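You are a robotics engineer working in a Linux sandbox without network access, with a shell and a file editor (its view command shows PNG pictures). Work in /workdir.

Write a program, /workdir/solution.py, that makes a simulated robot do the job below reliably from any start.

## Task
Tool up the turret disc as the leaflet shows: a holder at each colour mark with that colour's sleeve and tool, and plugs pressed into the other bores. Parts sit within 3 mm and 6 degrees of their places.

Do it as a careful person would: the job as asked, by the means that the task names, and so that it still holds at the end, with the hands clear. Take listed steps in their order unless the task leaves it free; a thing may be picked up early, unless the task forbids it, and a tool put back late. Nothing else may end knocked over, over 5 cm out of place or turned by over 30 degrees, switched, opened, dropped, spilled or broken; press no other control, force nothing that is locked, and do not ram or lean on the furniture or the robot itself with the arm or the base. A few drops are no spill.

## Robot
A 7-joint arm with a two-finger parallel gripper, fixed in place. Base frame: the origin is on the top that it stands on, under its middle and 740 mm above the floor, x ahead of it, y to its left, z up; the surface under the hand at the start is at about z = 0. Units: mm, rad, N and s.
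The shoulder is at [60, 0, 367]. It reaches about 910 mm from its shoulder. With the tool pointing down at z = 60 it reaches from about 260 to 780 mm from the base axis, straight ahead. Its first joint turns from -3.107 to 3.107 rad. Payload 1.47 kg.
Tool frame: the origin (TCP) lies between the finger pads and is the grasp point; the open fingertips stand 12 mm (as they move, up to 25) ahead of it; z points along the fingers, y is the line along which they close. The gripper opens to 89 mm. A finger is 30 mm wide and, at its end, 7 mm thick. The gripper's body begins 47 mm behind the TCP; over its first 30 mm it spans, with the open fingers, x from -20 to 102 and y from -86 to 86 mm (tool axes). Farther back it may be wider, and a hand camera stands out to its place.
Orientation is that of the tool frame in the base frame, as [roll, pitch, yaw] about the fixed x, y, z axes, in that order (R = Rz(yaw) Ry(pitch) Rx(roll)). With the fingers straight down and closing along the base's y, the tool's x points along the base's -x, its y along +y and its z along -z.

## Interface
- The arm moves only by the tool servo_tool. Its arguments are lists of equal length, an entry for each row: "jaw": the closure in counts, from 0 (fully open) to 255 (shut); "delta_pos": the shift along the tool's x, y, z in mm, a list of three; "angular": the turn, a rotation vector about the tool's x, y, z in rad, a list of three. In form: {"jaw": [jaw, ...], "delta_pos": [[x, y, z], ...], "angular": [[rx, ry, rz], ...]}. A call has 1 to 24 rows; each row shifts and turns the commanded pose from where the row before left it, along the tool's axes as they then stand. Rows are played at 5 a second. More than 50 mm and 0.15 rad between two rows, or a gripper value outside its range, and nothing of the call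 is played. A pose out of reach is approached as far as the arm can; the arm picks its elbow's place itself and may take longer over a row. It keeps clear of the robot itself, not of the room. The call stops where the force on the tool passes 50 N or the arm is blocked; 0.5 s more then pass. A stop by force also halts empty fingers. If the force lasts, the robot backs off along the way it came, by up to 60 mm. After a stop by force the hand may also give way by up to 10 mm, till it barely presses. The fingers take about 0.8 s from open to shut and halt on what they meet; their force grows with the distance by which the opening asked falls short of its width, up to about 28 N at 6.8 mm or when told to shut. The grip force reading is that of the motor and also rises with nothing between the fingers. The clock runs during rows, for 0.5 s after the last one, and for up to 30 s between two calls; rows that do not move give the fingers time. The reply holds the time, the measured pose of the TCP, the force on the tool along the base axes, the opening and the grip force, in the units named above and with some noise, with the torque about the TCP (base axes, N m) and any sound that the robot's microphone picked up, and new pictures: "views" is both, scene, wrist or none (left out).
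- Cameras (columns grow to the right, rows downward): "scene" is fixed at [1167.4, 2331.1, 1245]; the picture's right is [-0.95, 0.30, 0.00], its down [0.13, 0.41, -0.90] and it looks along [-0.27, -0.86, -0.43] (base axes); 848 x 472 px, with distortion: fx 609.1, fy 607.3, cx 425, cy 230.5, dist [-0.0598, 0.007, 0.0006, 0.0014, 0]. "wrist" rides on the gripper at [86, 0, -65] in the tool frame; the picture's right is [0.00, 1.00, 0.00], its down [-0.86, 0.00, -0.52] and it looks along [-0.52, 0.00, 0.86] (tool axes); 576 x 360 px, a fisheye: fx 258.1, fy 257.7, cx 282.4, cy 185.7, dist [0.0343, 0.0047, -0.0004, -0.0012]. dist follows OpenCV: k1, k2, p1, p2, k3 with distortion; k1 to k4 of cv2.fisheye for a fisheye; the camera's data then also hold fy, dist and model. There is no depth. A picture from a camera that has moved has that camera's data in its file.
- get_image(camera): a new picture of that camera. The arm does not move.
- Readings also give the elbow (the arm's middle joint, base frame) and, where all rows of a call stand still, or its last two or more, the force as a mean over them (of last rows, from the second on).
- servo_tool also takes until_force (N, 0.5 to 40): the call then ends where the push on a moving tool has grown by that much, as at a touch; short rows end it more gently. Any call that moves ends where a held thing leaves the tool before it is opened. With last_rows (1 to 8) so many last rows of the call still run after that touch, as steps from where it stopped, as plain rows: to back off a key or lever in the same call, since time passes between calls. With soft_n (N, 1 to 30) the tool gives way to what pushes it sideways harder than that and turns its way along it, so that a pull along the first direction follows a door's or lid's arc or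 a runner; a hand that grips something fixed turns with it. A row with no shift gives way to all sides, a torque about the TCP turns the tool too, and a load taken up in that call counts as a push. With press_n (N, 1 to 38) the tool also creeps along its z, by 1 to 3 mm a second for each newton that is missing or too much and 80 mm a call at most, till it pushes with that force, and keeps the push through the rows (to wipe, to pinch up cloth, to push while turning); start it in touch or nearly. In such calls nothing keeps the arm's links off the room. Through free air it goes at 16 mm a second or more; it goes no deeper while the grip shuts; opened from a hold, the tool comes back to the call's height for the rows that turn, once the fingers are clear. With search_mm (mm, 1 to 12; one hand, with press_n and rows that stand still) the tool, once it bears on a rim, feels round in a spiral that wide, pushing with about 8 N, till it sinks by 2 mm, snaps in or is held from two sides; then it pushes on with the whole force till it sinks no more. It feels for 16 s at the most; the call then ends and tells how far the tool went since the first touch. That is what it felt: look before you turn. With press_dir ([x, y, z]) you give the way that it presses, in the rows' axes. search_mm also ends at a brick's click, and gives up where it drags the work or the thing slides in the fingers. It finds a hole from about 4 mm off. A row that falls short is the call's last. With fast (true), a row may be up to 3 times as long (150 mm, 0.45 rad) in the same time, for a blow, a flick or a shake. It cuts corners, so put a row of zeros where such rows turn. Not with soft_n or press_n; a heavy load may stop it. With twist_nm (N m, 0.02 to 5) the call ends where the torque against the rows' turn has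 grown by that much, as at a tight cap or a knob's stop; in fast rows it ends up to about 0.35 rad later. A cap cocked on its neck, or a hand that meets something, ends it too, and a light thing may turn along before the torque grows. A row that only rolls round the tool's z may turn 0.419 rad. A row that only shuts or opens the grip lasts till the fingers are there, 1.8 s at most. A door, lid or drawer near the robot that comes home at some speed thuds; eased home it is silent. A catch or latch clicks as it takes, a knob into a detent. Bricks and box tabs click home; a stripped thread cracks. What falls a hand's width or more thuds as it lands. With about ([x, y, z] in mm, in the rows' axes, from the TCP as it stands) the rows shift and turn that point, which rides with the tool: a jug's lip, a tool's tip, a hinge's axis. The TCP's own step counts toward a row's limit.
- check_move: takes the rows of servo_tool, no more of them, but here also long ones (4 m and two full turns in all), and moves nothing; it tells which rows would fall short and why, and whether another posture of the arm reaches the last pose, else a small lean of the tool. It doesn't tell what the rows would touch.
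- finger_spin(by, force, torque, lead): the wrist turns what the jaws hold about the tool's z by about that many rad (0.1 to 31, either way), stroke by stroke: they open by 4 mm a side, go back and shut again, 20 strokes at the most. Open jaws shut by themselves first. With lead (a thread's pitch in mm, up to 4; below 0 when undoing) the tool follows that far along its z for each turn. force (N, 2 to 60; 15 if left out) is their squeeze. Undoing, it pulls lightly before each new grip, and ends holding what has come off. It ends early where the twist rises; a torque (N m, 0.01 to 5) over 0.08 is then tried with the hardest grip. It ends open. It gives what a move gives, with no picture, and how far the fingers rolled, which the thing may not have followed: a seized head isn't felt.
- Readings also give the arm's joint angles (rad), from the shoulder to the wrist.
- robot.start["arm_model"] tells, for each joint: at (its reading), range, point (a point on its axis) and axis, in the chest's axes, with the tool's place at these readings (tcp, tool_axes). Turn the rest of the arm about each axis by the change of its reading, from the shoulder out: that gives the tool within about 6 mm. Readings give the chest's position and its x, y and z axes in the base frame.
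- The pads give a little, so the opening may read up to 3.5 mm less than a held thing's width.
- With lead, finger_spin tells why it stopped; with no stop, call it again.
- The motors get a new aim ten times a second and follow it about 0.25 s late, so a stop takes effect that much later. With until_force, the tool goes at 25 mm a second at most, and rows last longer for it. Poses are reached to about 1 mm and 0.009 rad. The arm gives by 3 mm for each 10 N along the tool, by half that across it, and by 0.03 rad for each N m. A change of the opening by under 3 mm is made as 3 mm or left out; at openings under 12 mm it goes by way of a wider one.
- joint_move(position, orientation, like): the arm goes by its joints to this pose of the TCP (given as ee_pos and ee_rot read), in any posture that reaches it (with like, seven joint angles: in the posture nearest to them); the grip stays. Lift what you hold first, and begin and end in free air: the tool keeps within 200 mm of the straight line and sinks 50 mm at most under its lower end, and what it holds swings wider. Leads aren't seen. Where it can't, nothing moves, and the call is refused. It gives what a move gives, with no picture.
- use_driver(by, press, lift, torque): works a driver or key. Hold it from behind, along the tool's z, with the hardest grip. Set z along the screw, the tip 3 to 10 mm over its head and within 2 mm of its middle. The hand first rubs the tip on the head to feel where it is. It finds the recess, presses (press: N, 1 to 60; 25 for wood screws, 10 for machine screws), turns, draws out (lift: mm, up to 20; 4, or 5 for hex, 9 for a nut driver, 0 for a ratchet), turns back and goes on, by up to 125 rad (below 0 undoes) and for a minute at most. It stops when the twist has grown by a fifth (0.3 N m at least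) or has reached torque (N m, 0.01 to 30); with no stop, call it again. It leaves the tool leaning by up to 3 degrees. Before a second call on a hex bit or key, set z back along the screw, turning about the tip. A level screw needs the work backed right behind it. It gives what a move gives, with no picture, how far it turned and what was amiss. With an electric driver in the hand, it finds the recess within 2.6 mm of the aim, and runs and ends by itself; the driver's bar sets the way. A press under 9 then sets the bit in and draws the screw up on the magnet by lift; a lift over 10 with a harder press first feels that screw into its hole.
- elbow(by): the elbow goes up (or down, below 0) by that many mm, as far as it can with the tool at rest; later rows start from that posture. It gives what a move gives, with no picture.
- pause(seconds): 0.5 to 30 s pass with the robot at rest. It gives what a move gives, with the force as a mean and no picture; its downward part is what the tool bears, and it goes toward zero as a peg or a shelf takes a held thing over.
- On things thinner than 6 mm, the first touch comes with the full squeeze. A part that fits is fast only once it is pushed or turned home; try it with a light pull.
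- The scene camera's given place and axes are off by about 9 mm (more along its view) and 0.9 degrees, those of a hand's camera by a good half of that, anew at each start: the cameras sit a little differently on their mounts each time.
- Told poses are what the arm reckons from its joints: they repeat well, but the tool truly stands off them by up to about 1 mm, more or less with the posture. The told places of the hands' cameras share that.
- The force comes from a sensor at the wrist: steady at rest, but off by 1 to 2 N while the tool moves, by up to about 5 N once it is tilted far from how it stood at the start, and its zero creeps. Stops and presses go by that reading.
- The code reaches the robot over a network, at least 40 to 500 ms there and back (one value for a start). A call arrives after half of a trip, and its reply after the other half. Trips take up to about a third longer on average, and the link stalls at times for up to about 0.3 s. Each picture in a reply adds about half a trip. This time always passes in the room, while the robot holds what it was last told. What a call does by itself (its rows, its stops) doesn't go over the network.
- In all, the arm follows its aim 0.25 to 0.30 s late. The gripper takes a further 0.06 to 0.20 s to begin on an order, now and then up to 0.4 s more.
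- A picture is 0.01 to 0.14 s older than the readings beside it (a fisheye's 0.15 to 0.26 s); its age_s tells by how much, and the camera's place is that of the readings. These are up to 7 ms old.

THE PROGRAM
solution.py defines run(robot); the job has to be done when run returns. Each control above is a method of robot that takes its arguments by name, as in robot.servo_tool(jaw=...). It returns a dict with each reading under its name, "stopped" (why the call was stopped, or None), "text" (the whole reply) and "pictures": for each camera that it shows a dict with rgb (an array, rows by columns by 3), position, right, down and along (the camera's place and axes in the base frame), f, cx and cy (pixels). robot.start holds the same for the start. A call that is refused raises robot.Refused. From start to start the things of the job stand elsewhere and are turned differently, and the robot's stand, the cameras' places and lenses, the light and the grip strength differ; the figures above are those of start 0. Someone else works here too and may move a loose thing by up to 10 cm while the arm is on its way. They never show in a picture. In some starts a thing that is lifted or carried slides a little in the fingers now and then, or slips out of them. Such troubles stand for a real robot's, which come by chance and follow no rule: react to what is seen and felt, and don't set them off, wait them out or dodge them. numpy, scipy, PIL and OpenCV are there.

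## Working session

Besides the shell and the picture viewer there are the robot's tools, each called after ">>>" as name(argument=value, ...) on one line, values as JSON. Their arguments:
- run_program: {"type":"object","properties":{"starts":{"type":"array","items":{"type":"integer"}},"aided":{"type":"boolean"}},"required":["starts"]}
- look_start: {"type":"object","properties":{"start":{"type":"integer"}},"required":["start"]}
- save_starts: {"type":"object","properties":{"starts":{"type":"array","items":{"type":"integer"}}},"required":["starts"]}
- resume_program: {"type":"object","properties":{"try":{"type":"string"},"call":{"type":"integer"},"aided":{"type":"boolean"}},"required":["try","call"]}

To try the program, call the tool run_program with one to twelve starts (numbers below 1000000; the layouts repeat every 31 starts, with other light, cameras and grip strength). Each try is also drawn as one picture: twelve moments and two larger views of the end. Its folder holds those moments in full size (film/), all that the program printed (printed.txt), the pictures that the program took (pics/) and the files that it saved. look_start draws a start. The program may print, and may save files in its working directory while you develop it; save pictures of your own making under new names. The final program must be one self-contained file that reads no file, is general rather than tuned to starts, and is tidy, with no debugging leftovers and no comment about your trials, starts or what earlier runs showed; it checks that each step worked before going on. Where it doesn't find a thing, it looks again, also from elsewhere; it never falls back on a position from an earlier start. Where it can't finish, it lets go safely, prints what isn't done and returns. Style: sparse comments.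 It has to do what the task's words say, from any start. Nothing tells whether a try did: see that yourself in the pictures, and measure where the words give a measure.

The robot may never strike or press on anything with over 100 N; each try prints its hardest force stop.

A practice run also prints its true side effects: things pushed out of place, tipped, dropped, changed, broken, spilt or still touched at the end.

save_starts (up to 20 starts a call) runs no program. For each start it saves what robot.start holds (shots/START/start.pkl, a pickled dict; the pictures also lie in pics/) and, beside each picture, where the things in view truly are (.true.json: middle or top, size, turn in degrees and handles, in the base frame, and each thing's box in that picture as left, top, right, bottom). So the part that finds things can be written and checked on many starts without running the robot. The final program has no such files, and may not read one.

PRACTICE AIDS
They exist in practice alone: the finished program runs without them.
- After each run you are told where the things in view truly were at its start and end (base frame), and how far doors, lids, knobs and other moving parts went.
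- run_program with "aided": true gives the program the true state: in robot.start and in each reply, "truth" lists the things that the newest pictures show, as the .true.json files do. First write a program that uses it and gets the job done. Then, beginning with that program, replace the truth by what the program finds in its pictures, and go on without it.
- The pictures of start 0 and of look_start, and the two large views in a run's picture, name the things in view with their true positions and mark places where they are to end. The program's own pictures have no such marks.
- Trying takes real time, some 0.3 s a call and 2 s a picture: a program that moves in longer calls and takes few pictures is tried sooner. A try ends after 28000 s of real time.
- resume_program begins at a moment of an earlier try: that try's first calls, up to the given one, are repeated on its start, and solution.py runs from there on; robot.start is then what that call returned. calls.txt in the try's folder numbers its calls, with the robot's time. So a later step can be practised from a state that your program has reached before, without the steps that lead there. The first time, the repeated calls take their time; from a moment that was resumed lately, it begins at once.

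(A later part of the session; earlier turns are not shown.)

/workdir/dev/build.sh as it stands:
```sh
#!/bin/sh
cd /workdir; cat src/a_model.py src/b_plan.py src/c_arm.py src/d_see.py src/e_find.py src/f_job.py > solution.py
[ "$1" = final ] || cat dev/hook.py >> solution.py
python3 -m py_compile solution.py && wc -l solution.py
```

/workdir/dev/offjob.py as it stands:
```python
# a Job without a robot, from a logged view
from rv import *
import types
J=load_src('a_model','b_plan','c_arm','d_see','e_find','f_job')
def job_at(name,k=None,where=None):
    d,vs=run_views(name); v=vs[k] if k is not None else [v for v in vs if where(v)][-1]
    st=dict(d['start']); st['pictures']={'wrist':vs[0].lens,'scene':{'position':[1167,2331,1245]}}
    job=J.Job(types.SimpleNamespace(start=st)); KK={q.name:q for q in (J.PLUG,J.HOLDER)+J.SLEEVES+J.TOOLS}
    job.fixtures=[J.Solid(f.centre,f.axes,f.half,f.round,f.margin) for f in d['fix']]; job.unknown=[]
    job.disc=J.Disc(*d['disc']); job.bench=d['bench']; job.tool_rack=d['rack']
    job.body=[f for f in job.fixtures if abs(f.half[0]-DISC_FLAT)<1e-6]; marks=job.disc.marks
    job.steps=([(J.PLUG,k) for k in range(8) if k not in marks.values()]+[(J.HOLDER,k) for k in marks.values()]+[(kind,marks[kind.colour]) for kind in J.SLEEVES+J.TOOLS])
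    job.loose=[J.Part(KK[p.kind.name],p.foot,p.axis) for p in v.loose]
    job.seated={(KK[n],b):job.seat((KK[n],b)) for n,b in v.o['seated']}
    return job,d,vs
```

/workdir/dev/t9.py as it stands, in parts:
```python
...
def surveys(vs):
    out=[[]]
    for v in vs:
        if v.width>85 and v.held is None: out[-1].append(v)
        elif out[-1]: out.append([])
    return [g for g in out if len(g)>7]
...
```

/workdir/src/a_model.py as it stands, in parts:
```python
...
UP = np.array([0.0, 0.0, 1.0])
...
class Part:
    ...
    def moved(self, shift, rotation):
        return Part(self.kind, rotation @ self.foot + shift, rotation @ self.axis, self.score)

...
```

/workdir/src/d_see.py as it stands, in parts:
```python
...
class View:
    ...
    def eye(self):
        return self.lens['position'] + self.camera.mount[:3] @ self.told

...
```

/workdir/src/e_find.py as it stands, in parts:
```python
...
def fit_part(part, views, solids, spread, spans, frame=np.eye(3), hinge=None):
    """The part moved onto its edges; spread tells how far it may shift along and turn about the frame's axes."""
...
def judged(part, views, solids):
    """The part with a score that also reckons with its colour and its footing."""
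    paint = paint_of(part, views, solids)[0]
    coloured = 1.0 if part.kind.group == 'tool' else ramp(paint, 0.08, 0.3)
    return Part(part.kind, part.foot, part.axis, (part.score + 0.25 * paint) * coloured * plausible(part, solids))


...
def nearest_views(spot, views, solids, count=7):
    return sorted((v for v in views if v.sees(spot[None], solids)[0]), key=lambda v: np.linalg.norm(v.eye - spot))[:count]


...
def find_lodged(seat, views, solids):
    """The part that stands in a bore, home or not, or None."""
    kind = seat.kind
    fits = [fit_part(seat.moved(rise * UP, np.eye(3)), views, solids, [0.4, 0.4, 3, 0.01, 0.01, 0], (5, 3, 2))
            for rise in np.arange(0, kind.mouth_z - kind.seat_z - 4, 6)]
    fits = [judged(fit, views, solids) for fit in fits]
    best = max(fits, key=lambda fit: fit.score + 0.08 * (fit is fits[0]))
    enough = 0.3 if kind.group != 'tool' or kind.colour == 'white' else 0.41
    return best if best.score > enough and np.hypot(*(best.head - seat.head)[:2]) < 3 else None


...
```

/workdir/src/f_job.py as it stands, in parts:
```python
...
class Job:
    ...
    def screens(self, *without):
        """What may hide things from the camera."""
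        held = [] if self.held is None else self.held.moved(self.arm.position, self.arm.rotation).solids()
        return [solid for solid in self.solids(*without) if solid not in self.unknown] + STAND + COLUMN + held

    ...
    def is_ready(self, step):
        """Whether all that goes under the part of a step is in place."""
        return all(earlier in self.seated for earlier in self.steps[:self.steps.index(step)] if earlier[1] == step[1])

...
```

View /workdir/dev/v.png

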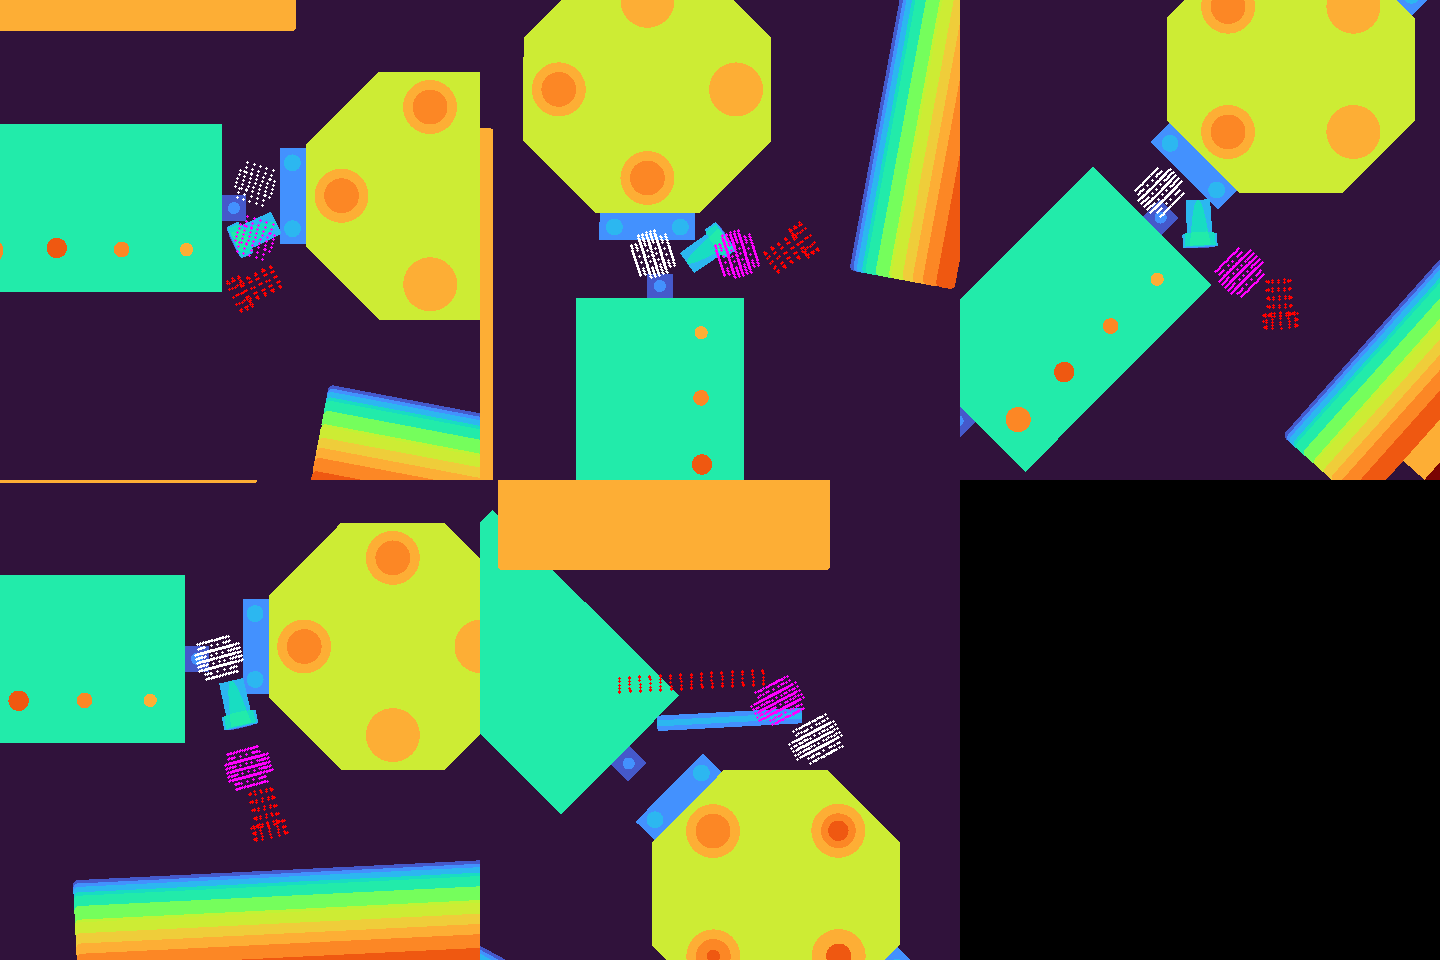

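```bash
cd /workdir/dev; cat > lod.py <<'EOF'
from offjob import *
from t9 import surveys
R={}
for name in sys.argv[1:]:
    job,d,vs=job_at(name,0)
    KK={q.name:q for q in (J.PLUG,J.HOLDER)+J.SLEEVES+J.TOOLS}
    gs=surveys(vs); last=[v for v in vs[-8:] if v.width>85]
    for g in gs[:2]+[last]:
        g=g[:24]; seated={(KK[n],b):job.seat((KK[n],b)) for n,b in g[-1].o['seated']}
        for step in job.steps:
            job.seated={s:p for s,p in seated.items() if s!=step}
            if not job.is_ready(step): continue
            if any(s[1]==step[1] and job.steps.index(s)>job.steps.index(step) for s in seated): continue
            seat=job.seat(step); sc=job.screens(); near=J.nearest_views(seat.head,g,sc); kind=seat.kind
            fits=[J.judged(J.fit_part(seat.moved(r*UP,np.eye(3)),near,sc,[0.4,0.4,3,0.01,0.01,0],(5,3,2)),near,sc) for r in np.arange(0,kind.mouth_z-kind.seat_z-4,6)]
            R.setdefault((kind.name if kind.group=='tool' else kind.group,step in seated),[]).append(max(f.score for f in fits))
        for v in g: v.maps.clear()
for k in sorted(R): print(k,len(R[k]),np.percentile(R[k],[0,10,50,90,100]))
EOF
(OMP_NUM_THREADS=1 python3 lod.py 015_start46 015_start83 015_start113 015_start56 014_start3 > f1.txt &  OMP_NUM_THREADS=1 python3 lod.py 015_start62 015_start78 015_start85 015_start79 015_start64 > f2.txt; wait); cat f1.txt f2.txt
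```

```text
('core drill', False) 4 [0.08 0.09 0.13 0.15 0.16]
('core drill', True) 3 [0.63 0.63 0.63 0.65 0.66]
('holder', False) 20 [0.02 0.02 0.05 0.1  0.1 ]
('holder', True) 8 [0.81 0.81 0.84 0.88 0.89]
('plug', False) 20 [0. 0. 0. 0. 0.]
('plug', True) 28 [1.03 1.04 1.06 1.08 1.09]
('reamer', False) 4 [0.19 0.21 0.28 0.31 0.31]
('reamer', True) 3 [0.64 0.65 0.68 0.68 0.69]
('sleeve', False) 4 [0. 0. 0. 0. 0.]
('sleeve', True) 8 [0.85 0.86 0.88 0.91 0.92]
('spot drill', True) 3 [0.6  0.6  0.61 0.62 0.62]
('twist drill', False) 4 [0.3  0.3  0.31 0.32 0.32]
('twist drill', True) 3 [0.6  0.62 0.68 0.68 0.68]
('core drill', False) 4 [0.12 0.13 0.15 0.17 0.17]
('core drill', True) 3 [0.46 0.48 0.57 0.63 0.64]
('holder', False) 28 [0.01 0.02 0.07 0.11 0.16]
('holder', True) 9 [0.83 0.84 0.88 0.9  0.91]
('plug', False) 22 [0. 0. 0. 0. 0.]
('plug', True) 34 [1.   1.02 1.09 1.12 1.13]
('reamer', False) 4 [0.15 0.17 0.22 0.31 0.34]
('reamer', True) 2 [0.52 0.54 0.6  0.66 0.67]
('sleeve', False) 5 [0. 0. 0. 0. 0.]
('sleeve', True) 8 [0.9  0.93 0.96 0.99 1.  ]
('spot drill', True) 3 [0.49 0.5  0.52 0.56 0.57]
('twist drill', False) 4 [0.17 0.18 0.28 0.38 0.39]
('twist drill', True) 3 [0.57 0.57 0.57 0.62 0.64]
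```

```bash
cd /workdir/dev; sed -i 's/else 0.41$/else 0.44/' ../src/e_find.py; grep -n "enough =" ../src/e_find.py; ./build.sh; rm -f held.pkl.tmp; df -h /workdir | tail -1
```

```text
321:    enough = 0.3 if kind.group != 'tool' or kind.colour == 'white' else 0.44
1891 solution.py
/dev/vda        252G  4.5G   77G   6% /
```

>>> run_program(starts=[93,77,109,114,32,35,37,38,39], aided=true)

```text
start 93: the program ran to its end; ended at 963 s after 460 calls; force stops 0; side effects: none; picture: runs/018_start93/film.png
truly, at the start (base frame, mm): tool holder middle [658.0, 262.0, 42.0], turned -135.0 degrees; red sleeve middle [360.0, -71.0, 12.0], turned 2.0 degrees; spot drill middle [326.0, -117.0, 51.0], turned -135.0 degrees; tool holder middle [539.0, 215.0, 36.0], turned -2.0 degrees; green sleeve middle [218.0, -126.0, 25.0], turned -135.0 degrees; reamer middle [287.0, -156.0, 66.0], turned -135.0 degrees; tool holder middle [711.0, 209.0, 42.0], turned -135.0 degrees; blue sleeve middle [179.0, -165.0, 25.0], turned -135.0 degrees; twist drill middle [248.0, -195.0, 69.0], turned -135.0 degrees; tool holder middle [620.0, 93.0, 36.0], turned 85.0 degrees; core drill middle [209.0, -234.0, 61.0], turned -135.0 degrees; blanking plug middle [449.0, 414.0, 12.0], turned 5.0 degrees; blanking plug middle [454.0, 339.0, 12.0], turned 51.0 degrees; blanking plug middle [563.0, 307.0, 12.0], turned -142.0 degrees; blanking plug middle [371.0, 193.0, 12.0], turned -52.0 degrees
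truly, at the end (base frame, mm): tool holder middle [384.0, 110.0, 66.0], turned -95.0 degrees; red sleeve middle [490.0, 6.0, 93.0], turned -113.0 degrees; spot drill middle [490.0, 6.0, 117.0], turned -110.0 degrees; tool holder middle [490.0, 6.0, 66.0], turned 8.0 degrees; green sleeve middle [385.0, 6.0, 93.0], turned -130.0 degrees; reamer middle [384.0, 6.0, 132.0], turned -101.0 degrees; tool holder middle [490.0, 110.0, 66.0], turned 165.0 degrees; blue sleeve middle [385.0, 110.0, 93.0], turned -70.0 degrees; twist drill middle [385.0, 110.0, 135.0], turned -70.0 degrees; tool holder middle [385.0, 6.0, 66.0], turned 45.0 degrees; core drill middle [489.0, 110.0, 127.0], turned -21.0 degrees; blanking plug middle [363.0, 58.0, 66.0], turned -30.0 degrees; blanking plug middle [437.0, -16.0, 66.0], turned 6.0 degrees; blanking plug middle [437.0, 132.0, 66.0], turned -151.0 degrees; blanking plug middle [511.0, 58.0, 66.0], turned -3.0 degrees; leaflet middle [647.0, -153.0, 133.0], turned -132.0 degrees
The disc is tooled up.

start 77: the program ran to its end; ended at 1039 s after 532 calls; force stops 0; side effects: none; picture: runs/018_start77/film.png
truly, at the start (base frame, mm): tool holder middle [550.0, -281.0, 42.0], turned 180.0 degrees; red sleeve middle [104.0, -299.0, 12.0], turned 134.0 degrees; spot drill middle [47.0, -313.0, 51.0], turned 180.0 degrees; tool holder middle [470.0, -281.0, 42.0], turned 180.0 degrees; green sleeve middle [-35.0, -243.0, 25.0], turned 180.0 degrees; reamer middle [-8.0, -313.0, 66.0], turned 180.0 degrees; tool holder middle [603.0, -373.0, 36.0], turned 34.0 degrees; blue sleeve middle [-90.0, -243.0, 25.0], turned 180.0 degrees; twist drill middle [-63.0, -313.0, 69.0], turned 180.0 degrees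; tool holder middle [470.0, -356.0, 42.0], turned 180.0 degrees; core drill middle [-118.0, -313.0, 61.0], turned 180.0 degrees; blanking plug middle [732.0, -325.0, 12.0], turned 112.0 degrees; blanking plug middle [600.0, -125.0, 12.0], turned 24.0 degrees; blanking plug middle [425.0, -52.0, 12.0], turned -180.0 degrees; blanking plug middle [280.0, -45.0, 12.0], turned 172.0 degrees
truly, at the end (base frame, mm): tool holder middle [324.0, -268.0, 66.0], turned 125.0 degrees; red sleeve middle [250.0, -342.0, 93.0], turned 98.0 degrees; spot drill middle [250.0, -342.0, 117.0], turned -150.0 degrees; tool holder middle [176.0, -268.0, 66.0], turned 126.0 degrees; green sleeve middle [176.0, -268.0, 93.0], turned -155.0 degrees; reamer middle [176.0, -268.0, 132.0], turned -165.0 degrees; tool holder middle [250.0, -342.0, 66.0], turned 71.0 degrees; blue sleeve middle [249.0, -194.0, 93.0], turned -103.0 degrees; twist drill middle [249.0, -194.0, 135.0], turned -95.0 degrees; tool holder middle [250.0, -194.0, 66.0], turned -143.0 degrees; core drill middle [324.0, -268.0, 127.0], turned -80.0 degrees; blanking plug middle [302.0, -320.0, 66.0], turned 82.0 degrees; blanking plug middle [198.0, -216.0, 66.0], turned -22.0 degrees; blanking plug middle [198.0, -320.0, 66.0], turned 126.0 degrees; blanking plug middle [302.0, -216.0, 66.0], turned 148.0 degrees; leaflet middle [357.0, -565.0, 133.0], turned 169.0 degrees
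The disc is tooled up.

start 109: the program ran to its end; ended at 939 s after 521 calls; force stops 0; side effects: none; picture: runs/018_start109/film.png
truly, at the start (base frame, mm): tool holder middle [580.0, -175.0, 36.0], turned 32.0 degrees; red sleeve middle [117.0, -316.0, 12.0], turned -166.0 degrees; tool holder middle [470.0, -281.0, 42.0], turned 180.0 degrees; green sleeve middle [-35.0, -243.0, 25.0], turned 180.0 degrees; reamer middle [-8.0, -313.0, 66.0], turned 180.0 degrees; tool holder middle [610.0, -385.0, 36.0], turned 158.0 degrees; blue sleeve middle [-90.0, -243.0, 25.0], turned 180.0 degrees; twist drill middle [-63.0, -313.0, 69.0], turned 180.0 degrees; tool holder middle [470.0, -356.0, 42.0], turned 180.0 degrees; core drill middle [-118.0, -313.0, 61.0], turned 180.0 degrees; blanking plug middle [619.0, -98.0, 12.0], turned 80.0 degrees; blanking plug middle [506.0, -170.0, 12.0], turned 11.0 degrees; blanking plug middle [357.0, -184.0, 12.0], turned 22.0 degrees; blanking plug middle [287.0, -134.0, 12.0], turned 88.0 degrees; leaflet middle [205.0, -552.0, 133.0], turned -177.0 degrees
truly, at the end (base frame, mm): tool holder middle [250.0, -342.0, 66.0], turned 47.0 degrees; red sleeve middle [250.0, -342.0, 93.0], turned 7.0 degrees; spot drill middle [250.0, -342.0, 117.0], turned -156.0 degrees; tool holder middle [176.0, -268.0, 66.0], turned 139.0 degrees; green sleeve middle [176.0, -268.0, 93.0], turned -116.0 degrees; reamer middle [176.0, -268.0, 132.0], turned -152.0 degrees; tool holder middle [324.0, -268.0, 66.0], turned 112.0 degrees; blue sleeve middle [250.0, -194.0, 93.0], turned -100.0 degrees; twist drill middle [250.0, -194.0, 135.0], turned -86.0 degrees; tool holder middle [250.0, -194.0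, 66.0], turned -144.0 degrees; core drill middle [324.0, -268.0, 127.0], turned -81.0 degrees; blanking plug middle [198.0, -216.0, 66.0], turned -2.0 degrees; blanking plug middle [198.0, -320.0, 66.0], turned -33.0 degrees; blanking plug middle [302.0, -320.0, 66.0], turned -78.0 degrees; blanking plug middle [302.0, -216.0, 66.0], turned 138.0 degrees; leaflet middle [205.0, -552.0, 133.0], turned -177.0 degrees
Trying again: the spot drill is not in its place.
The disc is tooled up.

start 114: the program ran to its end; ended at 1190 s after 621 calls; force stops 0; side effects: none; picture: runs/018_start114/film.png
truly, at the start (base frame, mm): tool holder middle [280.0, 550.0, 42.0], turned -90.0 degrees; red sleeve middle [318.0, 115.0, 12.0], turned 141.0 degrees; spot drill middle [313.0, 48.0, 51.0], turned -90.0 degrees; tool holder middle [280.0, 470.0, 42.0], turned -90.0 degrees; green sleeve middle [243.0, -35.0, 25.0], turned -90.0 degrees; reamer middle [313.0, -7.0, 66.0], turned -90.0 degrees; tool holder middle [492.0, 567.0, 36.0], turned 31.0 degrees; blue sleeve middle [243.0, -90.0, 25.0], turned -90.0 degrees; twist drill middle [313.0, -63.0, 69.0], turned -90.0 degrees; tool holder middle [363.0, 419.0, 36.0], turned -44.0 degrees; core drill middle [313.0, -117.0, 61.0], turned -90.0 degrees; blanking plug middle [30.0, 498.0, 12.0], turned -173.0 degrees; blanking plug middle [155.0, 550.0, 12.0], turned 176.0 degrees; blanking plug middle [38.0, 420.0, 12.0], turned 141.0 degrees; blanking plug middle [118.0, 273.0, 12.0], turned 133.0 degrees; leaflet middle [573.0, 293.0, 133.0], turned -101.0 degrees
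truly, at the end (base frame, mm): tool holder middle [268.0, 324.0, 66.0], turned -159.0 degrees; red sleeve middle [342.0, 249.0, 93.0], turned 16.0 degrees; spot drill middle [342.0, 249.0, 117.0], turned -61.0 degrees; tool holder middle [268.0, 176.0, 66.0], turned -151.0 degrees; green sleeve middle [267.0, 176.0, 93.0], turned 143.0 degrees; reamer middle [267.0, 176.0, 132.0], turned -50.0 degrees; tool holder middle [194.0, 250.0, 66.0], turned 62.0 degrees; blue sleeve middle [194.0, 250.0, 93.0], turned -6.0 degrees; twist drill middle [194.0, 250.0, 135.0], turned -30.0 degrees; tool holder middle [342.0, 250.0, 66.0], turned -14.0 degrees; core drill middle [268.0, 324.0, 127.0], turned 20.0 degrees; blanking plug middle [216.0, 198.0, 66.0], turned 147.0 degrees; blanking plug middle [216.0, 302.0, 66.0], turned 162.0 degrees; blanking plug middle [320.0, 198.0, 66.0], turned 90.0 degrees; blanking plug middle [320.0, 302.0, 66.0], turned 62.0 degrees; leaflet middle [573.0, 293.0, 133.0], turned -101.0 degrees
Trying again: the green sleeve is not in the fingers.
The disc is tooled up.

start 32: the program ran to its end; ended at 885 s after 456 calls; force stops 0; side effects: none; picture: runs/018_start32/film.png
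truly, at the start (base frame, mm): tool holder middle [550.0, -281.0, 42.0], turned 180.0 degrees; red sleeve middle [90.0, -333.0, 19.0], turned -60.0 degrees; spot drill middle [47.0, -313.0, 51.0], turned 180.0 degrees; tool holder middle [470.0, -281.0, 42.0], turned 180.0 degrees; green sleeve middle [-35.0, -243.0, 25.0], turned 180.0 degrees; reamer middle [-8.0, -313.0, 66.0], turned 180.0 degrees; tool holder middle [560.0, -407.0, 36.0], turned -94.0 degrees; blue sleeve middle [-90.0, -243.0, 25.0], turned 180.0 degrees; twist drill middle [-63.0, -313.0, 69.0], turned 180.0 degrees; tool holder middle [470.0, -356.0, 42.0], turned 180.0 degrees; core drill middle [-118.0, -313.0, 61.0], turned 180.0 degrees; blanking plug middle [639.0, -256.0, 12.0], turned -83.0 degrees; blanking plug middle [556.0, -167.0, 12.0], turned 136.0 degrees; blanking plug middle [387.0, -62.0, 12.0], turned -33.0 degrees; blanking plug middle [309.0, -102.0, 12.0], turned -10.0 degrees
truly, at the end (base frame, mm): tool holder middle [250.0, -194.0, 66.0], turned -155.0 degrees; red sleeve middle [250.0, -342.0, 93.0], turned -127.0 degrees; spot drill middle [250.0, -342.0, 117.0], turned -150.0 degrees; tool holder middle [176.0, -268.0, 66.0], turned 125.0 degrees; green sleeve middle [176.0, -268.0, 93.0], turned -155.0 degrees; reamer middle [176.0, -268.0, 132.0], turned -159.0 degrees; tool holder middle [324.0, -268.0, 66.0], turned -131.0 degrees; blue sleeve middle [250.0, -194.0, 93.0], turned -100.0 degrees; twist drill middle [250.0, -193.0, 135.0], turned -91.0 degrees; tool holder middle [250.0, -342.0, 66.0], turned -130.0 degrees; core drill middle [324.0, -268.0, 127.0], turned -80.0 degrees; blanking plug middle [302.0, -320.0, 66.0], turned -112.0 degrees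; blanking plug middle [198.0, -320.0, 66.0], turned 91.0 degrees; blanking plug middle [198.0, -216.0, 66.0], turned -94.0 degrees; blanking plug middle [302.0, -216.0, 66.0], turned 5.0 degrees; leaflet middle [235.0, -573.0, 133.0], turned 166.0 degrees
Trying again: the blanking plug is not where it was.
The disc is tooled up.

start 35: the program ran to its end; ended at 1116 s after 494 calls; force stops 0; side effects: none; picture: runs/018_start35/film.png
truly, at the start (base frame, mm): tool holder middle [618.0, 386.0, 36.0], turned 111.0 degrees; red sleeve middle [353.0, 21.0, 19.0], turned 3.0 degrees; spot drill middle [326.0, -46.0, 51.0], turned -135.0 degrees; tool holder middle [601.0, 276.0, 42.0], turned -135.0 degrees; green sleeve middle [218.0, -55.0, 25.0], turned -135.0 degrees; reamer middle [287.0, -85.0, 66.0], turned -135.0 degrees; tool holder middle [711.0, 279.0, 42.0], turned -135.0 degrees; blue sleeve middle [179.0, -94.0, 25.0], turned -135.0 degrees; twist drill middle [248.0, -124.0, 69.0], turned -135.0 degrees; tool holder middle [654.0, 223.0, 42.0], turned -135.0 degrees; core drill middle [209.0, -163.0, 61.0], turned -135.0 degrees; blanking plug middle [580.0, 509.0, 12.0], turned 129.0 degrees; blanking plug middle [482.0, 331.0, 12.0], turned -39.0 degrees; blanking plug middle [401.0, 315.0, 12.0], turned -151.0 degrees; blanking plug middle [537.0, 300.0, 12.0], turned 75.0 degrees
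truly, at the end (base frame, mm): tool holder middle [489.0, 76.0, 66.0], turned 118.0 degrees; red sleeve middle [489.0, 76.0, 93.0], turned -13.0 degrees; spot drill middle [489.0, 76.0, 117.0], turned -115.0 degrees; tool holder middle [385.0, 77.0, 66.0], turned -175.0 degrees; green sleeve middle [384.0, 76.0, 93.0], turned 127.0 degrees; reamer middle [384.0, 76.0, 132.0], turned -135.0 degrees; tool holder middle [489.0, 181.0, 66.0], turned 158.0 degrees; blue sleeve middle [385.0, 181.0, 93.0], turned 53.0 degrees; twist drill middle [385.0, 181.0, 135.0], turned -95.0 degrees; tool holder middle [385.0, 181.0, 66.0], turned -111.0 degrees; core drill middle [489.0, 181.0, 127.0], turned -20.0 degrees; blanking plug middle [511.0, 129.0, 66.0], turned 99.0 degrees; blanking plug middle [437.0, 55.0, 66.0], turned -40.0 degrees; blanking plug middle [363.0, 129.0, 66.0], turned -167.0 degrees; blanking plug middle [437.0, 203.0, 66.0], turned 150.0 degrees; leaflet middle [594.0, -120.0, 133.0], turned -135.0 degrees
Trying again: the hand met something on its way.
Trying again: the blanking plug is not in the fingers.
The disc is tooled up.

start 37: the program ran to its end; ended at 868 s after 467 calls; force stops 0; side effects: none; picture: runs/018_start37/film.png
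truly, at the start (base frame, mm): tool holder middle [708.0, -217.0, 36.0], turned 62.0 degrees; red sleeve middle [120.0, -193.0, 25.0], turned 180.0 degrees; spot drill middle [147.0, -263.0, 51.0], turned 180.0 degrees; tool holder middle [570.0, -231.0, 42.0], turned 180.0 degrees; green sleeve middle [65.0, -193.0, 25.0], turned 180.0 degrees; reamer middle [92.0, -263.0, 66.0], turned 180.0 degrees; tool holder middle [654.0, -472.0, 36.0], turned 131.0 degrees; blue sleeve middle [-69.0, -285.0, 19.0], turned 39.0 degrees; twist drill middle [37.0, -263.0, 69.0], turned 180.0 degrees; tool holder middle [570.0, -306.0, 42.0], turned 180.0 degrees; core drill middle [-18.0, -263.0, 61.0], turned 180.0 degrees; blanking plug middle [665.0, 17.0, 12.0], turned -144.0 degrees; blanking plug middle [501.0, -102.0, 12.0], turned -155.0 degrees; blanking plug middle [628.0, -125.0, 12.0], turned 176.0 degrees; blanking plug middle [376.0, -82.0, 12.0], turned -123.0 degrees; leaflet middle [348.0, -519.0, 133.0], turned 168.0 degrees
truly, at the end (base frame, mm): tool holder middle [276.0, -218.0, 66.0], turned -10.0 degrees; red sleeve middle [350.0, -292.0, 93.0], turned -99.0 degrees; spot drill middle [350.0, -292.0, 117.0], turned -155.0 degrees; tool holder middle [350.0, -292.0, 66.0], turned -139.0 degrees; green sleeve middle [276.0, -218.0, 93.0], turned -98.0 degrees; reamer middle [276.0, -218.0, 132.0], turned -140.0 degrees; tool holder middle [424.0, -218.0, 66.0], turned 120.0 degrees; blue sleeve middle [350.0, -144.0, 93.0], turned -167.0 degrees; twist drill middle [350.0, -144.0, 135.0], turned -109.0 degrees; tool holder middle [350.0, -144.0, 66.0], turned -150.0 degrees; core drill middle [424.0, -218.0, 127.0], turned -65.0 degrees; blanking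 plug middle [402.0, -270.0, 66.0], turned 175.0 degrees; blanking plug middle [298.0, -270.0, 66.0], turned 169.0 degrees; blanking plug middle [298.0, -166.0, 66.0], turned 151.0 degrees; blanking plug middle [402.0, -166.0, 66.0], turned -58.0 degrees; leaflet middle [348.0, -519.0, 133.0], turned 168.0 degrees
Trying again: the tool holder is not where it was.
The disc is tooled up.

start 38: the program ran to its end; ended at 1071 s after 530 calls; force stops 0; side effects: none; picture: runs/018_start38/film.png
truly, at the start (base frame, mm): tool holder middle [280.0, 550.0, 42.0], turned -90.0 degrees; red sleeve middle [265.0, 129.0, 27.0], turned -74.0 degrees; spot drill middle [313.0, 48.0, 51.0], turned -90.0 degrees; tool holder middle [280.0, 470.0, 42.0], turned -90.0 degrees; green sleeve middle [243.0, -35.0, 25.0], turned -90.0 degrees; reamer middle [313.0, -7.0, 66.0], turned -90.0 degrees; tool holder middle [511.0, 560.0, 36.0], turned 32.0 degrees; blue sleeve middle [243.0, -90.0, 25.0], turned -90.0 degrees; twist drill middle [313.0, -62.0, 69.0], turned -90.0 degrees; tool holder middle [355.0, 470.0, 42.0], turned -90.0 degrees; core drill middle [313.0, -117.0, 61.0], turned -90.0 degrees; blanking plug middle [168.0, 677.0, 12.0], turned -75.0 degrees; blanking plug middle [80.0, 538.0, 12.0], turned -100.0 degrees; blanking plug middle [213.0, 523.0, 12.0], turned 73.0 degrees; blanking plug middle [68.0, 392.0, 12.0], turned -24.0 degrees; leaflet middle [479.0, 143.0, 133.0], turned -83.0 degrees
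truly, at the end (base frame, mm): tool holder middle [194.0, 250.0, 66.0], turned -71.0 degrees; red sleeve middle [342.0, 250.0, 93.0], turned -117.0 degrees; spot drill middle [342.0, 249.0, 117.0], turned -60.0 degrees; tool holder middle [342.0, 250.0, 66.0], turned -60.0 degrees; green sleeve middle [268.0, 176.0, 93.0], turned -89.0 degrees; reamer middle [268.0, 175.0, 132.0], turned -55.0 degrees; tool holder middle [268.0, 324.0, 66.0], turned 29.0 degrees; blue sleeve middle [194.0, 250.0, 93.0], turned -30.0 degrees; twist drill middle [194.0, 250.0, 135.0], turned -25.0 degrees; tool holder middle [268.0, 176.0, 66.0], turned -145.0 degrees; core drill middle [268.0, 324.0, 127.0], turned 20.0 degrees; blanking plug middle [320.0, 302.0, 66.0], turned -105.0 degrees; blanking plug middle [216.0, 302.0, 66.0], turned -125.0 degrees; blanking plug middle [216.0, 198.0, 66.0], turned 123.0 degrees; blanking plug middle [320.0, 198.0, 66.0], turned -79.0 degrees; leaflet middle [479.0, 143.0, 133.0], turned -83.0 degrees
Trying again: the tool holder is not in the fingers.
The disc is tooled up.

start 39: the program ran to its end; ended at 884 s after 419 calls; force stops 0; side effects: none; picture: runs/018_start39/film.png
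truly, at the start (base frame, mm): tool holder middle [551.0, -212.0, 36.0], turned -158.0 degrees; red sleeve middle [100.0, -257.0, 19.0], turned 35.0 degrees; spot drill middle [47.0, -313.0, 51.0], turned 180.0 degrees; tool holder middle [470.0, -281.0, 42.0], turned 180.0 degrees; green sleeve middle [-35.0, -243.0, 25.0], turned 180.0 degrees; reamer middle [-8.0, -313.0, 66.0], turned 180.0 degrees; tool holder middle [666.0, -357.0, 36.0], turned -37.0 degrees; blue sleeve middle [-90.0, -243.0, 25.0], turned 180.0 degrees; twist drill middle [-63.0, -313.0, 69.0], turned 180.0 degrees; tool holder middle [470.0, -356.0, 42.0], turned 180.0 degrees; core drill middle [-118.0, -313.0, 61.0], turned 180.0 degrees; blanking plug middle [707.0, -260.0, 12.0], turned -160.0 degrees; blanking plug middle [626.0, -245.0, 12.0], turned 163.0 degrees; blanking plug middle [452.0, -18.0, 12.0], turned 168.0 degrees; blanking plug middle [492.0, -140.0, 12.0], turned 52.0 degrees; leaflet middle [122.0, -501.0, 133.0], turned -168.0 degrees
truly, at the end (base frame, mm): tool holder middle [250.0, -342.0, 66.0], turned -139.0 degrees; red sleeve middle [250.0, -342.0, 93.0], turned -25.0 degrees; spot drill middle [250.0, -342.0, 117.0], turned -150.0 degrees; tool holder middle [250.0, -194.0, 66.0], turned -149.0 degrees; green sleeve middle [176.0, -268.0, 93.0], turned -155.0 degrees; reamer middle [176.0, -268.0, 132.0], turned -155.0 degrees; tool holder middle [324.0, -268.0, 66.0], turned -91.0 degrees; blue sleeve middle [250.0, -195.0, 93.0], turned -94.0 degrees; twist drill middle [250.0, -195.0, 135.0], turned -90.0 degrees; tool holder middle [176.0, -268.0, 66.0], turned 138.0 degrees; core drill middle [324.0, -268.0, 127.0], turned -80.0 degrees; blanking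 plug middle [302.0, -216.0, 66.0], turned 160.0 degrees; blanking plug middle [302.0, -320.0, 66.0], turned 108.0 degrees; blanking plug middle [198.0, -216.0, 66.0], turned 112.0 degrees; blanking plug middle [198.0, -320.0, 66.0], turned 7.0 degrees; leaflet middle [122.0, -501.0, 133.0], turned -168.0 degrees
The disc is tooled up.
```

```bash
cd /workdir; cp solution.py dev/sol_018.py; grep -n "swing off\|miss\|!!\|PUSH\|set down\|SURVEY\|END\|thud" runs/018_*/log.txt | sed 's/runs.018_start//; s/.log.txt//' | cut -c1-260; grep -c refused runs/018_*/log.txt
```

```text
109:199: 297  542.0 PUSH red sleeve f[ 115.1 -298.     9.5] a[ 0.233 -0.967  0.104] s0.77 [ 24.6 -91.8   0. ] [ 103.1 -278.4   38.8] yaw 15 tz [ 0.2  0.1 -1. ] w 0 lift 0 c 8.2 q [-2.1  0.4  0.6  2.8  0.4  0.1 -2.3] out [0. 0. 1.] away [0. 0. 1.]
109:202: 302  554.6     swing off True [-1.9  0.   0.4  2.7  0.5  0.6 -2.2] [-2.3  0.   0.8  2.7  0.5  0.6 -2.2]
109:203: 310  576.3 SURVEY
109:296: 471  856.1   !! fit the spot drill is not in its place
109:297: 471  856.1 SURVEY
109:304: 521  938.9 END 1639s
114:183: 273  523.4   !! pick the green sleeve is not in the fingers
114:184: 273  523.4   !! fit the green sleeve is not in the fingers
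114:185: 273  523.4 SURVEY
114:213: 337  650.7 PUSH red sleeve f[301.3 103.7   9.5] a[0.794 0.599 0.104] s0.89 [70.  0.  0.] [272.3 109.3  38.8] yaw 107 tz [-0.1  0.2 -1. ] w 0 lift 0 c 9.4 q [-0.2  0.5  0.1  2.7 -2.  -0.2  0. ] out [0. 0. 1.] away [0. 0. 1.]
114:216: 353  685.7 SURVEY
114:226: 388  742.9 PUSH red sleeve f[350.1 115.4   9.5] a[0.567 0.817 0.104] s0.95 [43.5 11.6  0. ] [322.  114.3  38.8] yaw -75 tz [-0.1  0.2 -1. ] w 0 lift 0 c 2.5 q [-0.4  0.4  0.7  2.8  0.5 -0.   1.1] out [0. 0. 1.] away [0. 0. 1.]
114:229: 401  780.9 SURVEY
114:245: 446  872.2 set down red sleeve f[ 435.1 -281.2   14. ] a[-0.8  0.6  0. ] s0.00
114:248: 455  889.3 SURVEY
114:334: 619 1190.3 END 1970s
32:44:  76  174.2   !! pick the blanking plug is not where it was
32:45:  76  174.2   !! fit the blanking plug is not where it was
32:46:  76  174.2 SURVEY
32:295: 456  884.7 END 1583s
35:45:  83  208.5     stop: the held thing left the tool; the commanded pose is now the measured one ['heard: thud'] [384.5 175.6 178.2] F [-1.   0.8 -0.5] w 0.0
35:46:  83  208.5     miss [-20.8 -46.7 -12.8] q [ 0.55 -0.06 -0.06  2.6   0.    0.61 -0.04] time: 208.5 | ee_pos: [384.5, 175.6, 178.2] | ee_rot: [-3.138, 0.003, 0.529] | contact_force: [-1.0, 0.8, -0.5] | moment: [-0.1, -0.12, 0.01] | width: 0.0 | grasp_forc
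35:47:  83  208.5   !! expect_at the hand met something on its way
35:48:  83  208.5   !! swing the hand met something on its way
35:49:  83  208.5   !! fit the hand met something on its way
35:50:  83  208.5 set down blanking plug f[ 330.2 -359.9    0. ] a[0. 0. 1.] s0.00
35:51:  85  213.5   !! set_down the blanking plug is not in the fingers
35:52:  85  213.5 SURVEY
35:220: 334  775.9     swing off False [ 0.3 -0.  -0.   2.6 -0.7  0.3  0.1] [ 2.1  0.2 -2.5  2.5 -3.  -0.8  0.6]
35:312: 490 1115.8 END 1870s
37:151: 214  416.2   !! pick the tool holder is not where it was
37:152: 214  416.2   !! fit the tool holder is not where it was
37:153: 214  416.2 SURVEY
37:293: 463  867.9 END 1481s
38:137: 205  422.9     stop: the held thing left the tool; the commanded pose is now the measured one ['heard: thud'] [425.  521.2 212.9] F [-0.2  0.3  0.9] w 4.5
38:138: 207  426.6   !! fit the tool holder is not in the fingers
38:139: 207  426.6 SURVEY
38:174: 273  571.0 set down tool holder f[ 448.8 -291.6   22. ] a[-0.8  0.6  0. ] s0.00
38:177: 286  598.3 SURVEY
38:314: 530 1070.7 END 1802s
39:105: 173  384.4     swing off True [-0.8 -0.  -0.3  2.5 -0.   0.7 -1. ] [-1.1 -0.  -0.   2.5 -0.   0.7 -1. ]
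39:271: 419  883.2 END 1408s
77:191: 289  566.0 PUSH red sleeve f[ 119.5 -290.     9.5] a[-0.878 -0.468  0.104] s0.89 [ -0. -45.   0.] [ 102.9 -257.6   35.9] yaw 163 tz [ 0.  0. -1.] w 0 lift 0 c 6.6 q [-1.4  0.3 -0.   2.9 -0.  -0.1  2. ] out [0. 0. 1.] away [0. 0. 1.]
77:194: 301  594.5 SURVEY
77:209: 349  696.1 set down red sleeve f[528.9  -0.   14. ] a[-1.  0.  0.] s0.00
77:212: 358  715.7 SURVEY
77:241: 427  846.4     swing off True [-1.7 -0.  -0.4  2.6 -0.   0.5  0.5] [-2.1 -0.   0.   2.6 -0.   0.5  0.4]
77:301: 532 1039.1 END 1686s
93:193: 278  591.4 PUSH red sleeve f[360.1 -52.6   9.5] a[ 0.064 -0.992  0.104] s0.86 [ 67.2 -67.2   0. ] [327.5 -46.2  38.8] yaw 45 tz [ 0.2  0.2 -1. ] w 0 lift 0 c 7.9 q [-1.1  0.5  0.4  2.6 -2.3 -0.   0.8] out [0. 0. 1.] away [0. 0. 1.]
93:196: 293  629.2 SURVEY
93:227: 370  783.6     swing off True [-0.  -0.   0.3  2.2  0.   0.9 -0. ] [ 0.2 -0.   0.   2.2 -0.   0.9 -0. ]
93:282: 460  963.1 END 1621s
runs/018_start109/log.txt:0
runs/018_start114/log.txt:2
runs/018_start32/log.txt:0
runs/018_start35/log.txt:4
runs/018_start37/log.txt:4
runs/018_start38/log.txt:0
runs/018_start39/log.txt:0
runs/018_start77/log.txt:0
runs/018_start93/log.txt:0
```

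```bash
cd /workdir; sed -n 38,72p runs/018_start35/log.txt | cut -c1-200; sed -n 210,232p runs/018_start35/log.txt | cut -c1-200; echo; sed -n 130,205p runs/018_start38/log.txt | cut -c1-200 | grep -v "^        [a-z ]* f\[.*a\[0. 0. 1.\]"
```

```text
  71  185.0 == STEP blanking plug 3
  71  185.0 pick blanking plug f[401.9 315.6   0. ] a[0. 0. 1.] s1.03 
        held blanking plug f[ 0.   0.  39.4] a[ 0.  0. -1.] s0.00 short 0.0 cost 0.6 
        pick yaw 45 tz [ 0.  0. -1.] w 42 lift 6 c 0.1 q [ 0.7  0.6 -0.   2.2 -0.   0.3 -0. ] out [0. 0. 1.] away [0. 0. 1.] 
        put  yaw 25 tz [ 0.  0. -1.] w 42 lift 20 c 0.3 q [ 0.4  0.1 -0.   2.7 -0.   0.3 -0. ] out [0. 0. 1.] away [0. 0. 1.]
  75  192.2   refit v21 blanking plug [ 0.4 -0.4  0. ] ang 0.0 0.92
  78  198.1   refit v22 blanking plug [-0.1  0.1  0. ] ang 0.0 0.89
  83  208.5     stop: the held thing left the tool; the commanded pose is now the measured one ['heard: thud'] [384.5 175.6 178.2] F [-1.   0.8 -0.5] w 0.0
  83  208.5     miss [-20.8 -46.7 -12.8] q [ 0.55 -0.06 -0.06  2.6   0.    0.61 -0.04] time: 208.5 | ee_pos: [384.5, 175.6, 178.2] | ee_rot: [-3.138, 0.003, 0.529] | contact_force: [-1.0, 0.8, -0.5] |
  83  208.5   !! expect_at the hand met something on its way
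  83  208.5   !! swing the hand met something on its way
  83  208.5   !! fit the hand met something on its way
  83  208.5 set down blanking plug f[ 330.2 -359.9    0. ] a[0. 0. 1.] s0.00
  85  213.5   !! set_down the blanking plug is not in the fingers
  85  213.5 SURVEY
 123  292.0 review 1
 123  292.0 loose 31s True 15 
        core drill f[ 209.8 -163.2    6. ] a[0. 0. 1.] s0.76 
        twist drill f[ 249.2 -124.5    6. ] a[0. 0. 1.] s0.73 
        reamer f[287.7 -85.1   6. ] a[0. 0. 1.] s0.89 
        spot drill f[326.2 -46.3   6. ] a[0. 0. 1.] s0.82 
        tool holder f[619.  387.4   0. ] a[0. 0. 1.] s0.86 
        tool holder f[601.9 276.1   6. ] a[0. 0. 1.] s0.83 
        tool holder f[655.5 223.1   6. ] a[0. 0. 1.] s0.81 
        tool holder f[712.  279.8   6. ] a[0. 0. 1.] s0.76 
        blanking plug f[403.  218.6  66. ] a[0. 0. 1.] s1.04 
        blanking plug f[537.3 300.6   0. ] a[0. 0. 1.] s1.00 
        blanking plug f[580.4 509.8   0. ] a[0. 0. 1.] s0.98 
        blue sleeve f[179.8 -94.1   6. ] a[0. 0. 1.] s0.79 
        green sleeve f[218.6 -55.    6. ] a[0. 0. 1.] s0.93 
        red sleeve f[353.7  21.3   0. ] a[0. 0. 1.] s0.93
 123  292.0 == STEP blanking plug 3
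 123  292.0 pick blanking plug f[403.  218.6  66. ] a[0. 0. 1.] s1.04 
        held blanking plug f[ 0.   0.  39.4] a[ 0.  0. -1.] s0.00 short 0.0 cost 0.9 
        pick yaw 35 tz [ 0.  0. -1.] w 42 lift 6 c 0.4 q [ 0.6  0.3 -0.   2.5 -0.   0.4 -0. ] out [0. 0. 1.] away [0. 0. 1.] 
 326  758.7   drift v79 [ 0.2 -0.1  0.1]
 330  766.5   inserted foot [ 0.5 -0.  -1.2] F [-0.8  0.1  1.7]
 333  773.0   drift v80 [ 0.3 -0.1 -0.2]
 333  773.0   seen proud -1.4 v80 0.83
 333  773.0 fit done 117s
 333  773.0 == STEP green sleeve 2
 333  773.0 pick green sleeve f[218.6 -55.    6. ] a[0. 0. 1.] s0.93 
        held green sleeve f[ 0.   0.  54.4] a[ 0.  0. -1.] s0.00 short 0.0 cost 3.1 
        pick yaw 120 tz [ 0.  0. -1.] w 35 lift 26 c 2.7 q [-0.3  0.2 -0.2  2.8 -2.7 -0.1  0.1] out [0. 0. 1.] away [0. 0. 1.] 
        put  yaw 15 tz [ 0.  0. -1.] w 35 lift 36 c 0.4 q [ 0.2  0.  -0.   2.7 -0.   0.4 -0. ] out [0. 0. 1.] away [0. 0. 1.]
 334  775.9     swing off False [ 0.3 -0.  -0.   2.6 -0.7  0.3  0.1] [ 2.1  0.2 -2.5  2.5 -3.  -0.8  0.6]
 343  793.1   refit v81 green sleeve [-0.5  0.9  0. ] ang 0.0 0.89
 346  798.9   refit v82 green sleeve [-0.1  0.   0. ] ang 0.0 0.69
 351  810.5     refused [ 0.9  0.  -1.1  2.6 -1.4 -0.1  0.1]
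 352  812.8     refused [ 0.7 -0.1 -0.7  2.6 -0.9  0.2  0.1]
 356  820.0   held v83 dfoot [-0.3  0.3  0.7] dhead [-0.   0.3  0.7] ang -0.4 0.76 w 26.0 0s
 356  820.0   drift v83 [-0.1  0.1 -0.6]
 358  825.0   held v84 dfoot [0.1 0.1 0.1] dhead [0.  0.1 0.1] ang 0.0 0.83 w 26.0 0s
 358  825.0   drift v84 [-0.  -0.1 -0.4]
 361  831.9     stop: stopped in row 14: the force on the tool changed by as much as was asked; the commanded pose now lies on the r [] [385.4  76.7 128.9] F [0.1 0.3 0.4] w 26.0
 361  831.9   inserted foot [ 0.5 -0.2 -0.7] F [0.1 0.3 0.4]
 364  838.3   drift v85 [-0.1 -0.  -0.7]
 364  838.3   seen proud -0.9 v85 0.83

 192  399.7 == STEP tool holder 4
 192  399.7 pick tool holder f[512.2 559.6   0. ] a[0. 0. 1.] s0.78 
        held tool holder f[ 0.   0.  70.5] a[ 0.  0. -1.] s0.00 short 0.0 cost 0.3 
        pick yaw 50 tz [ 0.  0. -1.] w 58 lift 6 c 0.1 q [ 0.9  1.4  0.   0.6 -0.   1.2  0. ] out [0. 0. 1.] away [0. 0. 1.] 
        put  yaw 90 tz [ 0.  0. -1.] w 58 lift 44 c 0.1 q [ 1.1 -0.  -0.   2.9  0.   0.2 -0.5] out [0. 0. 1.] away [0. 0. 1.]
 198  409.2   refit v44 tool holder [-0.3 -0.5  0. ] ang 0.0 0.75
 201  414.2   refit v45 tool holder [-0.   0.1  0. ] ang 0.0 0.61
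 205  422.9     stop: the held thing left the tool; the commanded pose is now the measured one ['heard: thud'] [425.  521.2 212.9] F [-0.2  0.3  0.9] w 4.5
 207  426.6   !! fit the tool holder is not in the fingers
 207  426.6 SURVEY
 240  485.0 review 6
 240  485.0 loose 23s True 13 
        tool holder f[412.5 641.6  70.6] a[ 0.032  0.038 -0.999] s0.84 
 240  485.0 == STEP tool holder 4
 240  485.0 pick tool holder f[281.5 550.7   6. ] a[0. 0. 1.] s0.81 
        held tool holder f[ 0.   0.  70.5] a[ 0.  0. -1.] s0.00 short 0.0 cost 0.5 
        pick yaw 70 tz [ 0.  0. -1.] w 58 lift 26 c 0.4 q [ 1.2  0.8 -0.   1.7  0.   0.7 -0. ] out [0. 0. 1.] away [0. 0. 1.] 
        put  yaw 90 tz [ 0.  0. -1.] w 58 lift 44 c 0.1 q [ 1.1 -0.  -0.   2.9  0.   0.2 -0.5] out [0. 0. 1.] away [0. 0. 1.]
 244  515.3   refit v59 tool holder [ 0.5 -0.6  0. ] ang 0.0 0.71
 247  520.3   refit v60 tool holder [-0.2 -0.3  0. ] ang 0.0 0.64
 255  533.6   held v61 dfoot [ 0.3  0.6 -0.4] dhead [-0.   0.6 -0.4] ang 0.4 0.73 w 43.2 0s
 255  533.6   drift v61 [-0.1  0.5  0.3]
 257  538.2   held v62 dfoot [ 0.4  0.2 -0. ] dhead [-0.   0.2 -0. ] ang 0.4 0.73 w 43.2 0s
 257  538.2   drift v62 [0.2 0.4 0.4]
 259  544.2     stop: stopped in row 18: the force on the tool changed by as much as was asked; the commanded pose now lies on the r [] [194.5 250.4 100.7] F [-0.1  0.6 -2.3] w 43.2
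 259  544.2   inserted foot [0.  0.6 0.7] F [-0.1  0.6 -2.3]
 262  550.1   drift v63 [0.1 0.2 0.3]
 262  550.1   seen proud -1.8 v63 0.64
 262  550.1 fit done 92s
 262  550.1 == STEP tool holder 6
 262  550.1 pick tool holder f[412.5 641.6  70.6] a[ 0.032  0.038 -0.999] s0.84 
        held tool holder f[ 38.2   0.  -21.6] a[-0.707  0.     0.707] s0.00 short 0.0 cost 8.9 
        pick yaw 61 tz [ 0.4  0.6 -0.7] w 51 lift 6 c 0.5 q [ 1.1  1.2 -0.   1.6  0.  -0.5  0. ] out [0. 0. 1.] away [0. 0. 1.] 
        put  yaw -37 tz [-0.6  0.4 -0.7] w 58 lift 6 c 0.1 q [-0.6  1.  -0.   1.4 -0.   1.5 -0. ] out [0. 0. 1.] away [0. 0. 1.]
 267  559.9   refit v64 tool holder [-0.  -1.9  0.9] ang 1.0 0.84
 270  565.0   refit v65 tool holder [-0.  -0.5  0.6] ang 0.3 0.80
 273  571.0 set down tool holder f[ 448.8 -291.6   22. ] a[-0.8  0.6  0. ] s0.00
 282  587.7   held v66 dfoot [0.1 0.  0. ] dhead [0.5 0.  0.4] ang 0.5 0.73 w 43.5 0s
 284  593.4     stop: stopped in row 8: the force on the tool changed by as much as was asked; the commanded pose now lies on the ro [] [ 415.1 -266.2   32.7] F [ 0.2  0.6 -2.9] w 43.5
 286  598.3 SURVEY
 318  656.4 review 7
 318  656.4 loose 22s True 13 
        tool holder f[ 454.9 -284.    22. ] a[-0.822  0.569  0.   ] s0.77 
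 318  656.4 fit done 190s
 318  656.4 == STEP tool holder 6
 318  656.4 pick tool holder f[ 454.9 -284.    22. ] a[-0.822  0.569  0.   ] s0.77 
        held tool holder f[38.2  0.  54.7] a[-0.707  0.    -0.707] s0.00 short 0.0 cost 4.0 
        pick yaw -35 tz [ 0.6 -0.4 -0.7] w 58 lift 6 c 0.7 q [-0.7  0.9  0.   2.6 -0.  -1.2 -0. ] out [0. 0. 1.] away [0. 0. 1.] 
        put  yaw 80 tz [-0.1 -0.7 -0.7] w 51 lift 44 c 0.6 q [ 1.1  0.7  0.   1.7 -0.2  1.4 -0.2] out [0. 0. 1.] away [0. 0. 1.]
 325  690.5   refit v80 tool holder [ 0.4 -0.   0. ] ang 0.8 0.62
 328  695.6   refit v81 tool holder [ 0.  -0.4  0. ] ang 0.4 0.50
 340  717.8   held v82 dfoot [-2.8  1.2 -0.2] dhead [-1.5  1.  -1.5] ang -1.9 0.67 w 42.9 0s
 342  720.5   held v83 dfoot [ 0.1 -0.3 -0.5] dhead [-0.2 -0.3 -0.2] ang 0.4 0.71 w 42.9 0s
 342  720.5   drift v83 [0.3 0.1 0.1]
 344  725.0   held v84 dfoot [-0.1  0.2  0.4] dhead [0.1 0.2 0.2] ang -0.3 0.63 w 42.9 0s
 344  725.0   drift v84 [ 0.7  0.7 -0.2]
 348  732.2   inserted foot [0.6 0.7 1. ] F [ 0.3  2.2 -2.1]
 351  738.0   drift v85 [ 0.7  0.3 -0.4]
 351  738.0   seen proud -0.0 v85 0.67
 351  738.0 fit done 123s
 351  738.0 == STEP blue sleeve 4
```

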